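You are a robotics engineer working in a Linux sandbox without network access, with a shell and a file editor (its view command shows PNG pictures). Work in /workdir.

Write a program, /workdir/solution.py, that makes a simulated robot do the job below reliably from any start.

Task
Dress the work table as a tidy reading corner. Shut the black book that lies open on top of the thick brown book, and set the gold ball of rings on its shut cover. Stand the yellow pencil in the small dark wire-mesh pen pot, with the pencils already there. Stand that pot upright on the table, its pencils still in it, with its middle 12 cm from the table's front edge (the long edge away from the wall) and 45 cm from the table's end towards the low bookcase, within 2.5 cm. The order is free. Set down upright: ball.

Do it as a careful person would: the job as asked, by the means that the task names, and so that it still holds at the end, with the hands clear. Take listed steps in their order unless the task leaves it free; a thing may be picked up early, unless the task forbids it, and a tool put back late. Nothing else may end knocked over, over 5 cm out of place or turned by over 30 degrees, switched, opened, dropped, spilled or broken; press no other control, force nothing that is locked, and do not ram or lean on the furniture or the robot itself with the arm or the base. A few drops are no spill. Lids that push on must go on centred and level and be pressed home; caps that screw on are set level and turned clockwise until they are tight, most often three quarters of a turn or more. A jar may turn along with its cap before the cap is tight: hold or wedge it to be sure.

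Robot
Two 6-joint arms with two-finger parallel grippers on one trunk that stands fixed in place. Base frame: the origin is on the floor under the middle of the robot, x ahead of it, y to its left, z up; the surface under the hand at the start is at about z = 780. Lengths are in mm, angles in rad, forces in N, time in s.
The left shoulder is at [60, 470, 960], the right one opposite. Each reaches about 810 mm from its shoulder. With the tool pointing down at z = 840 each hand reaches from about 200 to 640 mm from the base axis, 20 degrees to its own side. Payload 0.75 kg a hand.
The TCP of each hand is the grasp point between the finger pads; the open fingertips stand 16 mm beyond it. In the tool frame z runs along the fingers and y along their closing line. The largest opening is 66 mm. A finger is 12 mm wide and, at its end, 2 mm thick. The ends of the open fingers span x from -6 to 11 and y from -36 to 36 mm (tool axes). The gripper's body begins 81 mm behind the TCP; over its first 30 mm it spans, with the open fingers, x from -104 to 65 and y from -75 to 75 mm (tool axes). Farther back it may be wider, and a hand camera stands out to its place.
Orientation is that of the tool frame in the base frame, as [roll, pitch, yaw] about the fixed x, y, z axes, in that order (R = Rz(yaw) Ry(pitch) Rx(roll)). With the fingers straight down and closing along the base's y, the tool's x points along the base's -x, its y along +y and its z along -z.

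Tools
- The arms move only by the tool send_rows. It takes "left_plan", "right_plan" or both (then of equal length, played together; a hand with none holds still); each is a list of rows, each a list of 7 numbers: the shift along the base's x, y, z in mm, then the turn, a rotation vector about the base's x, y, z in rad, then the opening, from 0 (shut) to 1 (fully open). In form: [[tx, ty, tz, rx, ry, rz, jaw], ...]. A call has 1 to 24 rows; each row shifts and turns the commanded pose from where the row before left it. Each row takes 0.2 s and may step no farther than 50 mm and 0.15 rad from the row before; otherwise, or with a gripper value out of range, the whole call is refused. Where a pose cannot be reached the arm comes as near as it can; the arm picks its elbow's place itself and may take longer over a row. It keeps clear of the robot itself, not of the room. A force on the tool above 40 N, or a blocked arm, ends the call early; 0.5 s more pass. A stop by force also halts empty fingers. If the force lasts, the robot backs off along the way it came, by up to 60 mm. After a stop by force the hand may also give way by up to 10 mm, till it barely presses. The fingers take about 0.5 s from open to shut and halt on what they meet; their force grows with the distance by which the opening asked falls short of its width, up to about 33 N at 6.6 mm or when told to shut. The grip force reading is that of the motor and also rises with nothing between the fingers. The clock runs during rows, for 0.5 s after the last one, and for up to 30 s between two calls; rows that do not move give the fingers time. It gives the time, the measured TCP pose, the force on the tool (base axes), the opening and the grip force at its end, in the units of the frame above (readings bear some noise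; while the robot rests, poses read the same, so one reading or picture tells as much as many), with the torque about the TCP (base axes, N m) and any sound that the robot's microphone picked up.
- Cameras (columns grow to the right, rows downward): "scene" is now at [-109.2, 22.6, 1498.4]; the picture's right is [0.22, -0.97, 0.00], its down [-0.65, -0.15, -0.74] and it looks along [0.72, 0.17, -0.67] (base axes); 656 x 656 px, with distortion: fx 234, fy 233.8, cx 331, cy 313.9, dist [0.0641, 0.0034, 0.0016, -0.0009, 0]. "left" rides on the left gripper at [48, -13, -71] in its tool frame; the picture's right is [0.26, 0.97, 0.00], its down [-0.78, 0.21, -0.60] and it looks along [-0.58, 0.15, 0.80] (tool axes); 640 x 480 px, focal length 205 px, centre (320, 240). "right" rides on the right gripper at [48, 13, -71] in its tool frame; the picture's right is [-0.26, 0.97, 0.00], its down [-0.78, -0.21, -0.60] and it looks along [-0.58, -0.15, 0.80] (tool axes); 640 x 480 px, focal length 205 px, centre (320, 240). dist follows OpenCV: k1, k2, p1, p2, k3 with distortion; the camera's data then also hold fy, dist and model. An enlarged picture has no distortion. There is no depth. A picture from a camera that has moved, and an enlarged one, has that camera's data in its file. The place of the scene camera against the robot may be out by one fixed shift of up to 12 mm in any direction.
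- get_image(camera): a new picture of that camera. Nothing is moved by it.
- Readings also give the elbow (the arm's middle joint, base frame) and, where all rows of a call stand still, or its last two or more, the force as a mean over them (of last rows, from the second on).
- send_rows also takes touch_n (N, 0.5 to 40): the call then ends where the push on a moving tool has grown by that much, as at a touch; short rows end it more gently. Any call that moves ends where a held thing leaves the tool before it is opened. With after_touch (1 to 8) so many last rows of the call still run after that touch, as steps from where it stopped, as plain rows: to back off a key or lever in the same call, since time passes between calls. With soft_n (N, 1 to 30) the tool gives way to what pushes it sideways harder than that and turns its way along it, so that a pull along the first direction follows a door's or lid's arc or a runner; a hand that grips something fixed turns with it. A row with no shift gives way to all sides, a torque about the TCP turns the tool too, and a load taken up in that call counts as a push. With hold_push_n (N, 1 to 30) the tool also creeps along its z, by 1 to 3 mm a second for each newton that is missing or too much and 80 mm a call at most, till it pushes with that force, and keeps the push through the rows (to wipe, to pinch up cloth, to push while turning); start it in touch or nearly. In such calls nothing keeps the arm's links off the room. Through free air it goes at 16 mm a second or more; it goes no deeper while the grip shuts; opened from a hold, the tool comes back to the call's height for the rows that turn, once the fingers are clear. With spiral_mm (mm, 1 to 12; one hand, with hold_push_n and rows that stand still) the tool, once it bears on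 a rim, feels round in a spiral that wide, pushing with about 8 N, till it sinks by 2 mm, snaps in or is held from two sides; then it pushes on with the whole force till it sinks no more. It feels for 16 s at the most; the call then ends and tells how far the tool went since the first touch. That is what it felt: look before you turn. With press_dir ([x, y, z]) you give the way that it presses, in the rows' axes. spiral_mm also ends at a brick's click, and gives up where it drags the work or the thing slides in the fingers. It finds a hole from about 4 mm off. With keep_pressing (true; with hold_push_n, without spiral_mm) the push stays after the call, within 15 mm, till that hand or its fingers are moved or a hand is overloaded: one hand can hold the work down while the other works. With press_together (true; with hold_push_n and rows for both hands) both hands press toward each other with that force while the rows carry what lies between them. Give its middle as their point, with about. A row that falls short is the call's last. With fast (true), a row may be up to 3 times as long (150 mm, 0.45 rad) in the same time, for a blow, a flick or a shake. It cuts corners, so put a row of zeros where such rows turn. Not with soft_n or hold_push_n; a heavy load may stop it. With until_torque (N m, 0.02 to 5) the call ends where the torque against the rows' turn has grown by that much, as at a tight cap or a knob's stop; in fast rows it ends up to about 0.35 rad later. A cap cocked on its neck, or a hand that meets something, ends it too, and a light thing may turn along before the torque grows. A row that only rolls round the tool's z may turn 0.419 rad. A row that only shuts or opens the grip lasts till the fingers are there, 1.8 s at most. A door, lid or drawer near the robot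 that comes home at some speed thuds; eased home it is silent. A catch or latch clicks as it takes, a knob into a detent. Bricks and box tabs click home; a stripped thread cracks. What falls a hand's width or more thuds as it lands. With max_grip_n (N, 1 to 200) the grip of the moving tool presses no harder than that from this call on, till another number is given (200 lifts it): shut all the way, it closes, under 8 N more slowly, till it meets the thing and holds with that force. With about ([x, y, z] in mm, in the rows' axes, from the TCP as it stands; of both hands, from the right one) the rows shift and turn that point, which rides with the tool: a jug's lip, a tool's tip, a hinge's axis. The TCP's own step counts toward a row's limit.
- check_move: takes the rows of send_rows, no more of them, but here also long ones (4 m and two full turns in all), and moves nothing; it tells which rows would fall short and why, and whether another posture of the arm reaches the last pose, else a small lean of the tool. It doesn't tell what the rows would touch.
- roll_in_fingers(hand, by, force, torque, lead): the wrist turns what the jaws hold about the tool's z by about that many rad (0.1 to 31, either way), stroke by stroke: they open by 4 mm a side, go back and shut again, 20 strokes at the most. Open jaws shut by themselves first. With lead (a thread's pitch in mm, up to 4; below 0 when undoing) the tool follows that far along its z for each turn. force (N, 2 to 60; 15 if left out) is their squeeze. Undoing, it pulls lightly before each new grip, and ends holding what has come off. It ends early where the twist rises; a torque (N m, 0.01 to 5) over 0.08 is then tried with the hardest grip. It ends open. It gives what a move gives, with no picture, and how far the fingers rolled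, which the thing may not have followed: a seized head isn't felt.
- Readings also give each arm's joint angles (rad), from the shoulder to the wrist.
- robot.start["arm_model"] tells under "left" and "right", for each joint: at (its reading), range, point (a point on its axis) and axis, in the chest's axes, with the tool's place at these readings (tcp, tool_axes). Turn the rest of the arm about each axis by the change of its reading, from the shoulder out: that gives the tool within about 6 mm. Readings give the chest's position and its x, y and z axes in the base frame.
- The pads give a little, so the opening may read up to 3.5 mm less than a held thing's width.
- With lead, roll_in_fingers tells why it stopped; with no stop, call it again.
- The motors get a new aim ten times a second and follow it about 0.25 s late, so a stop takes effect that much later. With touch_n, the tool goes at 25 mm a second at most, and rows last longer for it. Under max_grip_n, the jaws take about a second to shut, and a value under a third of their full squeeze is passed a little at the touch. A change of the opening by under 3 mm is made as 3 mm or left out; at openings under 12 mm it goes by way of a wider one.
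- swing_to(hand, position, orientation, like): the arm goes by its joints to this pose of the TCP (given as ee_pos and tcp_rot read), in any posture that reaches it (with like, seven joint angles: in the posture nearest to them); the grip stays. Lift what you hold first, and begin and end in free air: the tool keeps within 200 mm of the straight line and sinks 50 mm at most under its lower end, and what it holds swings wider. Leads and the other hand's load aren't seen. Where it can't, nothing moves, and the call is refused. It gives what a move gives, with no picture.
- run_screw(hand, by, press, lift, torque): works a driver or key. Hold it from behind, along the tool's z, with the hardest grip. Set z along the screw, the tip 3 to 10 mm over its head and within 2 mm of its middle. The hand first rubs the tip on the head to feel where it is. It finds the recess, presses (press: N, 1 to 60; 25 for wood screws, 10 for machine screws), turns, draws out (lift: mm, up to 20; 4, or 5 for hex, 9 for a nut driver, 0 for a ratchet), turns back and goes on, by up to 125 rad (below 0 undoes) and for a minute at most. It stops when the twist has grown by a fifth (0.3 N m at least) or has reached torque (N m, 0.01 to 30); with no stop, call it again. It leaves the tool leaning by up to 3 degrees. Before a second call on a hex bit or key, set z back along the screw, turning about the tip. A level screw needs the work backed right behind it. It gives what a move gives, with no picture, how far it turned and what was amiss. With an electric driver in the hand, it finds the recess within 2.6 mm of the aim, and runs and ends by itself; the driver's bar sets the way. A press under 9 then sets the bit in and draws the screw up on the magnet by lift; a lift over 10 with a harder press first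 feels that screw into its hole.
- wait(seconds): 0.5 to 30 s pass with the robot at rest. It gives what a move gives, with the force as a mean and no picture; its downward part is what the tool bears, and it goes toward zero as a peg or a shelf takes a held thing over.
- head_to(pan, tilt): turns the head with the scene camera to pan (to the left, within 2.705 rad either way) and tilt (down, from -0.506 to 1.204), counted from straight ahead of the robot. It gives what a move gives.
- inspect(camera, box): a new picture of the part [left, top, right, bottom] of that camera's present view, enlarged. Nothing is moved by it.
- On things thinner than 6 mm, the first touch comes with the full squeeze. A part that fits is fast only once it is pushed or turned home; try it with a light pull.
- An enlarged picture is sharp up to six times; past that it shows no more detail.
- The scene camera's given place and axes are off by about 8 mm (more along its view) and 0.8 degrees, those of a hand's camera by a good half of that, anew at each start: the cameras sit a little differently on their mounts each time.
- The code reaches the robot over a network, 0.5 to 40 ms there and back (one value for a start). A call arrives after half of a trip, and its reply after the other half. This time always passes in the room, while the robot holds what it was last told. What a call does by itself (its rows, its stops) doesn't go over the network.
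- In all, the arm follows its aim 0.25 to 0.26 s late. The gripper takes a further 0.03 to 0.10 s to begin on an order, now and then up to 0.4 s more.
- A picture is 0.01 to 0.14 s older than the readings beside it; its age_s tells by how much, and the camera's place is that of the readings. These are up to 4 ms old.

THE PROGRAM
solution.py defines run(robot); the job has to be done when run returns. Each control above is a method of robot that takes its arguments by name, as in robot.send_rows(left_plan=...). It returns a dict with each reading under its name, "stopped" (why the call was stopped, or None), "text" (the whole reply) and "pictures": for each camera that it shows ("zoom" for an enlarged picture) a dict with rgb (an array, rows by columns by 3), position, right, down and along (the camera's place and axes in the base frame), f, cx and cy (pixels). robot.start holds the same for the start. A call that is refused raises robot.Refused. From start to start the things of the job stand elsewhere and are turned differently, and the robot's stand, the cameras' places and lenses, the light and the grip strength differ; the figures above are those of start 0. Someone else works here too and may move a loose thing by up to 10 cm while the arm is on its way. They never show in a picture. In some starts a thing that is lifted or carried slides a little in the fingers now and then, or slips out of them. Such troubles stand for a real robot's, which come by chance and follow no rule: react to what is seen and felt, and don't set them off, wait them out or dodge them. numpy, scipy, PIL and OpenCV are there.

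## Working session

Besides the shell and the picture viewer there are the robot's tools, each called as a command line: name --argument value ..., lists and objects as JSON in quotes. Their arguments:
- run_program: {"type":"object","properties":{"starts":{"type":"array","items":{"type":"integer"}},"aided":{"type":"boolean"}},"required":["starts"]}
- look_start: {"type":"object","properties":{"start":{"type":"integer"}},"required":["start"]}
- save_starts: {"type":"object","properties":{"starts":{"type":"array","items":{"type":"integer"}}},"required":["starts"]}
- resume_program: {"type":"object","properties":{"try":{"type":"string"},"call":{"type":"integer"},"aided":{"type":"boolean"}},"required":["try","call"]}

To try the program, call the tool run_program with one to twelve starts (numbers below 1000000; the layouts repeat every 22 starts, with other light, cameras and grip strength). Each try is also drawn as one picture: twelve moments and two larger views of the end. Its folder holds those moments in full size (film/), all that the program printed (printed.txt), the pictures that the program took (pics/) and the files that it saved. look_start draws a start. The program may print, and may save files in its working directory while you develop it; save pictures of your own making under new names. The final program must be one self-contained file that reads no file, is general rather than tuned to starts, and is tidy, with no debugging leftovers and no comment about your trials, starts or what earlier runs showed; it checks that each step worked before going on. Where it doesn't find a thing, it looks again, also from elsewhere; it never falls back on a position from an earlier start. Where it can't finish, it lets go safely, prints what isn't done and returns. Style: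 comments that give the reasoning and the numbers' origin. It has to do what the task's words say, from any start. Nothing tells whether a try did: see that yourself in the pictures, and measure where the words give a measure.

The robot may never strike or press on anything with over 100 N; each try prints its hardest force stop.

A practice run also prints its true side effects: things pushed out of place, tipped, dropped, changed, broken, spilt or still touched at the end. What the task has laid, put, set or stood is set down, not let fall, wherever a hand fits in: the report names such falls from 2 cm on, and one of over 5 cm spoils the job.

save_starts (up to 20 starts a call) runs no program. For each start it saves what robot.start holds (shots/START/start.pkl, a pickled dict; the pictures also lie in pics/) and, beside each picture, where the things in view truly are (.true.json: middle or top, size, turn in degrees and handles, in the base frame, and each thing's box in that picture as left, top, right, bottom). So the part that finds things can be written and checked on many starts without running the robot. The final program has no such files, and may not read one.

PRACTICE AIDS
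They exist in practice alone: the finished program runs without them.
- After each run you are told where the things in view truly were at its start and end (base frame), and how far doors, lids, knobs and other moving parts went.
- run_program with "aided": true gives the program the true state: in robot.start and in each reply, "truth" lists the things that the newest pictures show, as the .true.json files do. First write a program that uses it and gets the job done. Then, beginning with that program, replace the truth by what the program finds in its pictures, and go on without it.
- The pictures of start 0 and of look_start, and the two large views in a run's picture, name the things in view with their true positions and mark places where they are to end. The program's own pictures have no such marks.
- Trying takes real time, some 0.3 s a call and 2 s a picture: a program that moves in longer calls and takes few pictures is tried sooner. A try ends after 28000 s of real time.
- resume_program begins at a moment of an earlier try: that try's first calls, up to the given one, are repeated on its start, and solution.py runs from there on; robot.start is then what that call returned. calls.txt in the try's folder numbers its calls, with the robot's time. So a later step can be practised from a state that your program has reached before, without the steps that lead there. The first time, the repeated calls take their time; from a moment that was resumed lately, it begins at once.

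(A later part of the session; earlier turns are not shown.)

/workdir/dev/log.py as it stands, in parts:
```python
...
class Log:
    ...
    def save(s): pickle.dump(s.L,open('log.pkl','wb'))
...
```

```bash
cd /workdir && sed -n 1835,2076p solution.py; python3 - <<'E'
from PIL import Image, ImageDraw
names=["270","275","280","281","287","291","296","321","325"]
W=Image.new("RGB",(3*420,3*330))
for i,n in enumerate(names):
    im=Image.open(f"runs/051_start259/pics/{n}_zoom.png").convert("RGB"); im.thumbnail((420,330))
    ImageDraw.Draw(im).text((4,4),n,fill=(255,0,0))
    W.paste(im,((i%3)*420,(i//3)*330))
W.save("dev/look259.png")
E
```

```text
        self.pot = self.seek(find_pot)
        if self.pot and self.first_lean is None:
            self.first_lean = self.pot.lean
        self.pencil = self.pot and self.seek(find_pencil, self.pot)
        if self.pencil_stood():
            self.pot.pencils = np.concatenate([self.pot.pencils, [self.pencil.ends]])
        self.undone = [name for name, (done, _) in self.steps.items() if not done()]

    def spot_ball(self, views, _):
        """Roughly where the ball is, on the shut book or else on the table."""
        if self.book_shut():
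            with suppress(Failed):
                middle = spot_ball(views, Book.TOP + Ball.STANDS)
                if self.book.distance(middle - (Ball.STANDS + 1) * UP) < 2:
                    return middle
        return spot_ball(views, TABLE_Z + Ball.STANDS)

    def look_at_ball(self):
        """The ball's whole pose, from the head and the nearer hand; views are added till it is sure."""
        middle = self.ball_middle
        arm = min(self.arms, key=lambda arm: norm(arm.chain.shoulder - middle))
        views, bearing = [self.head.zoom(middle, 70)], azimuth(middle - arm.chain.shoulder)
        arm.open_to(WIDEST)
        for swerve in (-0.6, 0.6, 0.0):
            pose = middle + 147 * UP - 20 * heading(bearing + swerve), yaw(bearing + swerve) @ TOOL_DOWN
            self.swing(arm, self.overhead(arm, pose))
            self.sight(arm)
            views.append(arm.zoom(middle, 68))
            for guess in (middle, centre_ball(views, middle)):
                ball, _, share = find_ball(views, guess)
                if share > 0.68:
                    return ball
        raise Failed("the ball's rings can't be made out")

    def ball_at_hand(self, arm, ball):
        """The ball as the hand sees it from near by. If held, it may have slid or swung in the pinch."""
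        view, (place, axes) = arm.zoom(ball.middle, 62), arm.pose
        for finger in finger_points(arm.width, [0, 60]):
            view.hide(place + finger @ axes.T)
        return refit_ball(view, ball, arm.pose, (8, 0, 6, 0.5) if arm.holds else (10, 10, 10, 0))

    def distances(self, *but):
        """The distance functions of the things that a hand has to keep clear of."""
        found = [thing.distance for thing in (self.book, self.pot) if thing and thing not in but]
        if self.ball_middle is not None and self.ball not in but:
            found.append(lambda points: norm(points - self.ball_middle) - 50)
        return found

    # ---- the steps, each with the test that it is done

    def pot_placed(self):
        # Half of the 25 allowed; the rest is for the errors of the map and the table's corner.
        there = self.pot is not None and norm(self.pot.foot - self.goal) < 12
        # A jolt can throw its pencils round; 0.8 rad takes their tops 5 cm out of place. Where the
        # yellow one hides their lower ends, their lean may be misjudged by as much again.
        return there and abs(wrapped(self.pot.lean - self.first_lean)) < (1.6 if self.pencil_stood() else 0.8)

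    def expect_pot(self):
        """A last look by the head, since someone may have moved the pot while the arm was on its way."""
        value, foot = pot_near(self.head.zoom(self.pot.foot + 70 * UP, 120), self.pot.foot)
        if value < 0.15 or norm(foot - self.pot.foot) > 8:
            raise Failed("the pot is no longer where it was")

    def move_pot(self):
        if self.pot is None:
            raise Failed("the pen pot is not to be found")
        if self.pencil and not self.pencil.stands and line_distance(self.goal, *self.pencil.ends) < 50:
            raise Failed("the yellow pencil lies where the pot belongs")
        plan = plan_pot(self.arms, self.pot, self.goal, self.first_lean, self.distances(self.pot))
        arm, (above, hold, lifted, midway, over, down, off) = plan.arm, plan.poses
        arm.open_to(POT_OPENING)
        self.go_to(arm, above)
        shift = spot_pot([arm.zoom(self.pot.foot + 50 * UP, 110)]) - self.pot.foot
        if norm(shift) > 8:
            raise Failed("the pot is no longer where it was")
        hold, lifted = (hold[0] + shift, hold[1]), (lifted[0] + shift, lifted[1])
        arm.follow([raised(hold, 32)], 10)
        arm.settle(raised(hold, 32), 3.0, 4)
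        arm.follow([hold], 8)
        arm.settle(hold, 2.5, 3)
        self.expect_pot()
        arm.grip()
        arm.follow([lifted], 6)
        arm.settle(lifted, 4.0, 3)
        arm.follow([midway, over], 12)
        self.sight(arm)
        # It may have slid down by most of the pinch's depth, so the table is felt for from that high.
        arm.follow([raised(down, 20)], 5)
        arm.settle(raised(down, 20), 3.0, 3)
        arm.touch_down(down)
        arm.open_to(POT_OPENING)
        arm.follow([off], 8)

    def book_shut(self):
        return self.book is not None and self.book.angle == 0

    def shut_book(self):
        if self.book is None:
            raise Failed("the black book is not to be found")
        plan = plan_cover(self.arms, self.book, self.distances(self.book))
        arm, poses = plan.arm, plan.poses
        arm.open_to(FORK_ENTRY)
        self.go_to(arm, poses[0])
        arm.follow(poses[1:2], 10)
        arm.settle(poses[1], 2.0, 5)
        view, (place, axes) = self.head.zoom(self.book.hinge, 210), arm.pose
        view.hide(place + hand_points(FORK_ENTRY) @ axes.T)
        if norm(fit_open_book(view, [self.book])[0].cover_corners() - self.book.cover_corners()).max() > 8:
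            raise Failed("the cover is no longer where it was")
        arm.follow(poses[2:3], 8)
        arm.open_to(FORK_OPENING)
        arm.follow(poses[3:10], 14)
        self.sight(arm)
        arm.follow(poses[10:12], 8)
        arm.settle(poses[11], 2.5, 2)
        arm.follow(poses[12:13], 5)
        arm.follow(poses[13:], 10)

    def pencil_stood(self):
        return self.pencil is not None and self.pencil.stands

    def stand_pencil(self):
        if self.pencil is None:
            raise Failed("the yellow pencil or the pot is not to be found")
        arm = min(self.arms, key=lambda arm: norm(arm.chain.shoulder - self.pot.foot))
        plan = plan_pencil(arm, self.pencil, self.table, self.distances())
        arm.open_to(PENCIL_OPENING)
        self.go_to(arm, plan.poses[0])
        view = arm.zoom(self.pencil.middle, 110)
        pencil, score = refit_pencil(view, self.pencil, plan.poses[1][0], UP, [4, 10, 0.1])
        if score < 0.2:
            raise Failed("the pencil is no longer where it was")
        across = np.cross(UP, pencil.direction)
        shift = across * ((pencil.middle - plan.poses[1][0]) @ across)
        wide, narrow, tipped, drawn = [(place + shift, axes) for place, axes in plan.poses[1:]]
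        arm.follow([raised(wide, 12)], 10)
        arm.settle(raised(wide, 12), 2.0, 5)
        arm.touch_down(wide)
        # A hand that is rolled stands on one finger, and gets lower as that one is drawn in.
        arm.open_to(PENCIL_NARROW)
        arm.touch_down(narrow)
        arm.grip()
        pencil, held = Pencil(pencil.middle, plan.x[0] * pencil.direction), arm.pose
        over = plan_standing(arm, pencil, self.pot, self.distances(self.pot)).poses[0]
        if apart(narrow, drawn) > 1:
            arm.follow([tipped], 12)
            arm.follow([drawn], 1.1)  # 5 mm a second gives the cloth time to slip off
        arm.follow([raised(drawn, 50), self.overhead(arm, drawn)], 12)
        arm.swing(raised(over, 45), 20)
        self.sight(arm)
        # The fingers hide its lower end from the hand's camera, so the head looks.
        pencil, held = pencil.moved(held, arm.pose), arm.pose
        pencil, score = refit_pencil(self.head.zoom(pencil.middle, 130), pencil, held[0], held[1][:, 1], [30, 8, 0.5])
        if score < 0.15 or not arm.holds:
            raise Failed("the pencil is not in the fingers")
        over, inside, back = plan_standing(arm, pencil, self.pot, self.distances(self.pot)).poses
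        arm.follow([over], 10)
        self.sight(arm)
        arm.settle(over, 1.5, 5)
        self.expect_pot()
        arm.follow([inside], 6)
        arm.open_to(PENCIL_OPENING)
        arm.follow([back], 8)

    def ball_set(self):
        """Upright, and on the cover with 2 cm to spare."""
        if not self.book_shut() or self.ball_middle is None or self.ball_middle[2] < Book.TOP:
            return False
        with suppress(Failed):
            self.ball = self.ball or self.look_at_ball()
            off = abs((self.ball.middle - self.book.middle) @ np.transpose([self.book.out, self.book.side]))
            return self.ball.tilt < np.radians(6) and off[0] < 45 and off[1] < 85
        return False

    def set_ball(self):
        if self.ball_middle is None:
            raise Failed("the ball is not to be found")
        ball = self.ball = self.ball or self.look_at_ball()
        plan = plan_ball(self.arms, ball, self.book.middle, self.distances(ball))
        arm, (before, hold, *way, over, down, _) = plan.arm, plan.poses
        for other in set(self.arms) - {arm}:
            self.park(other)
        arm.open_to(BALL_OPENING)
        self.go_to(arm, before)
        # The fingers clear the band by only 5 a side; the second look is from just short of it.
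        for pace in (8, 3):
            found = self.ball_at_hand(arm, ball)
            spin = found.axes @ ball.axes.T
            hold, ball = (found.middle + spin @ (hold[0] - ball.middle), spin @ hold[1]), found
            if norm(backed(hold, 14)[0] - arm.pose[0]) > 3:
                arm.follow([backed(hold, 14)], pace)
            arm.settle(backed(hold, 14), 1.2)
        arm.follow([hold], 3)
        arm.settle(hold, 1.5, 3)
        arm.grip()
        held = arm.pose
        arm.follow(way, 10)
        self.sight(arm)
        arm.follow([raised(over, 5)], 10)
        # The ball tips over from a tilt of 5 degrees, so how it hangs is measured twice.
        for height in (14, 6):
            self.sight(arm)
            ball, held = self.ball_at_hand(arm, ball.moved(held, arm.pose)), arm.pose
            spin = shortest_turn(ball.up, UP)
            down = self.book.middle + Ball.STANDS * UP + spin @ (held[0] - ball.middle), spin @ held[1]
            arm.follow([raised(down, height)], 4)
            arm.settle(raised(down, height), 1.5, 5)
        arm.touch_down(down)
        # Barely open, the fingers steady it while it rocks.
        arm.open_to(14.0)
        arm.open_to(BALL_OPENING)
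        arm.follow([backed(arm.pose, BALL_BACK)], 5)

    def work(self):
        """Does what a fresh look shows to be undone, till nothing is or the tries are used up."""
        tries = dict.fromkeys(self.steps, 0)
        self.calibrate()
        while True:
            self.survey()
            # Each step gets three tries in a row and six in all: another may clear the way for it.
            ready = [name for name in self.undone
                     if tries[name] < 6 and (self.steps[name][1] != self.set_ball or self.book_shut())]
            if not ready:
                return
            name = min(ready, key=lambda name: tries[name] // 3)
            tries[name] += 1
            try:
                self.steps[name][1]()
            except self.failures as failure:
                print(f"Trying to {name}: {failure}.")
                self.recover()


def run(robot):
    job = Job(robot)
    try:
        job.work()
    except job.failures as failure:
        print(f"Giving up: {failure}.")
    finally:
        job.recover()
    print("Not done: " + "; ".join(job.undone) + "." if job.undone else "The reading corner is dressed.")
```

View /workdir/dev/look259.png

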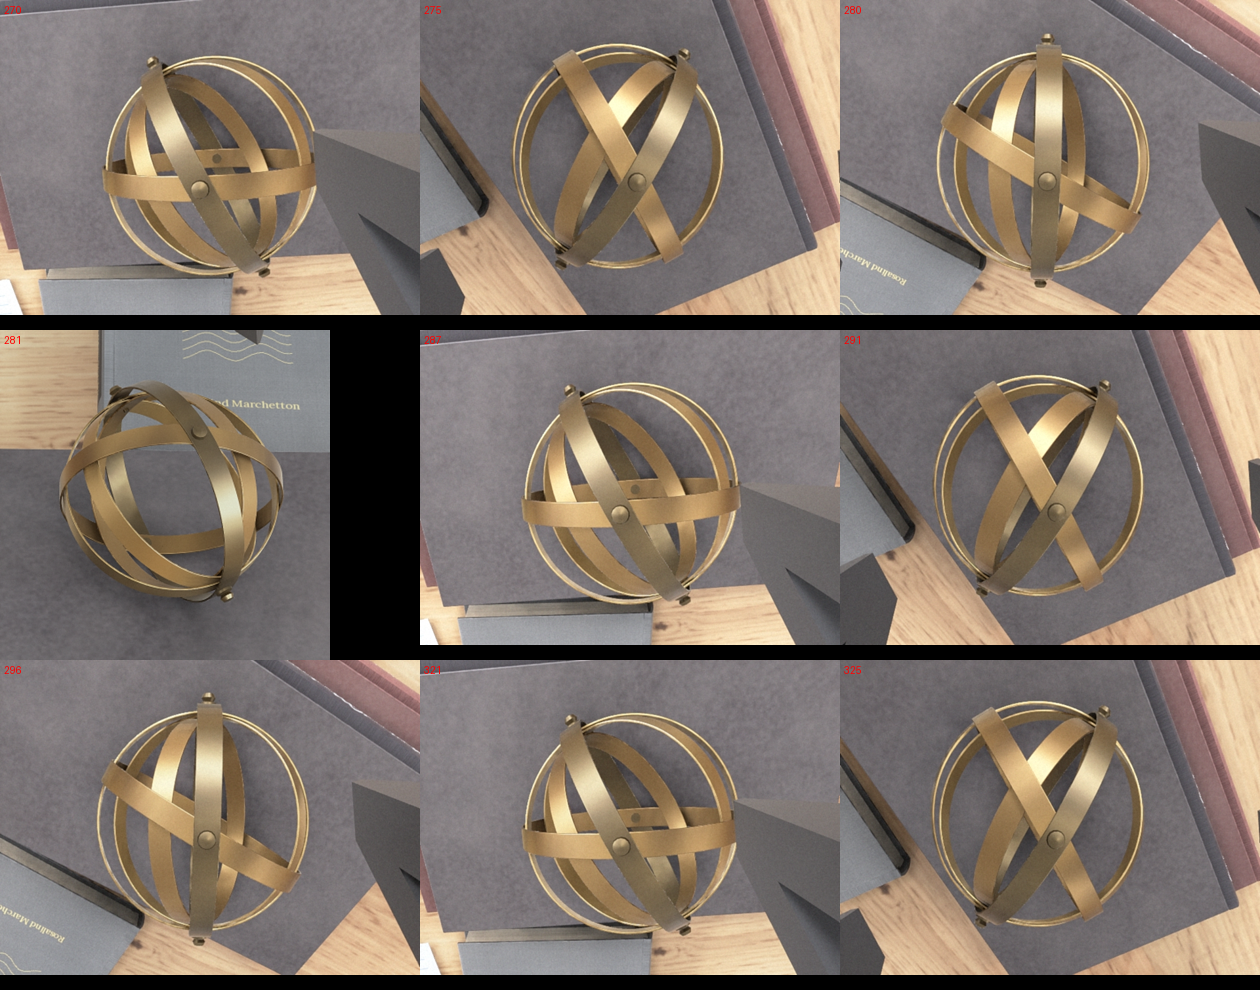

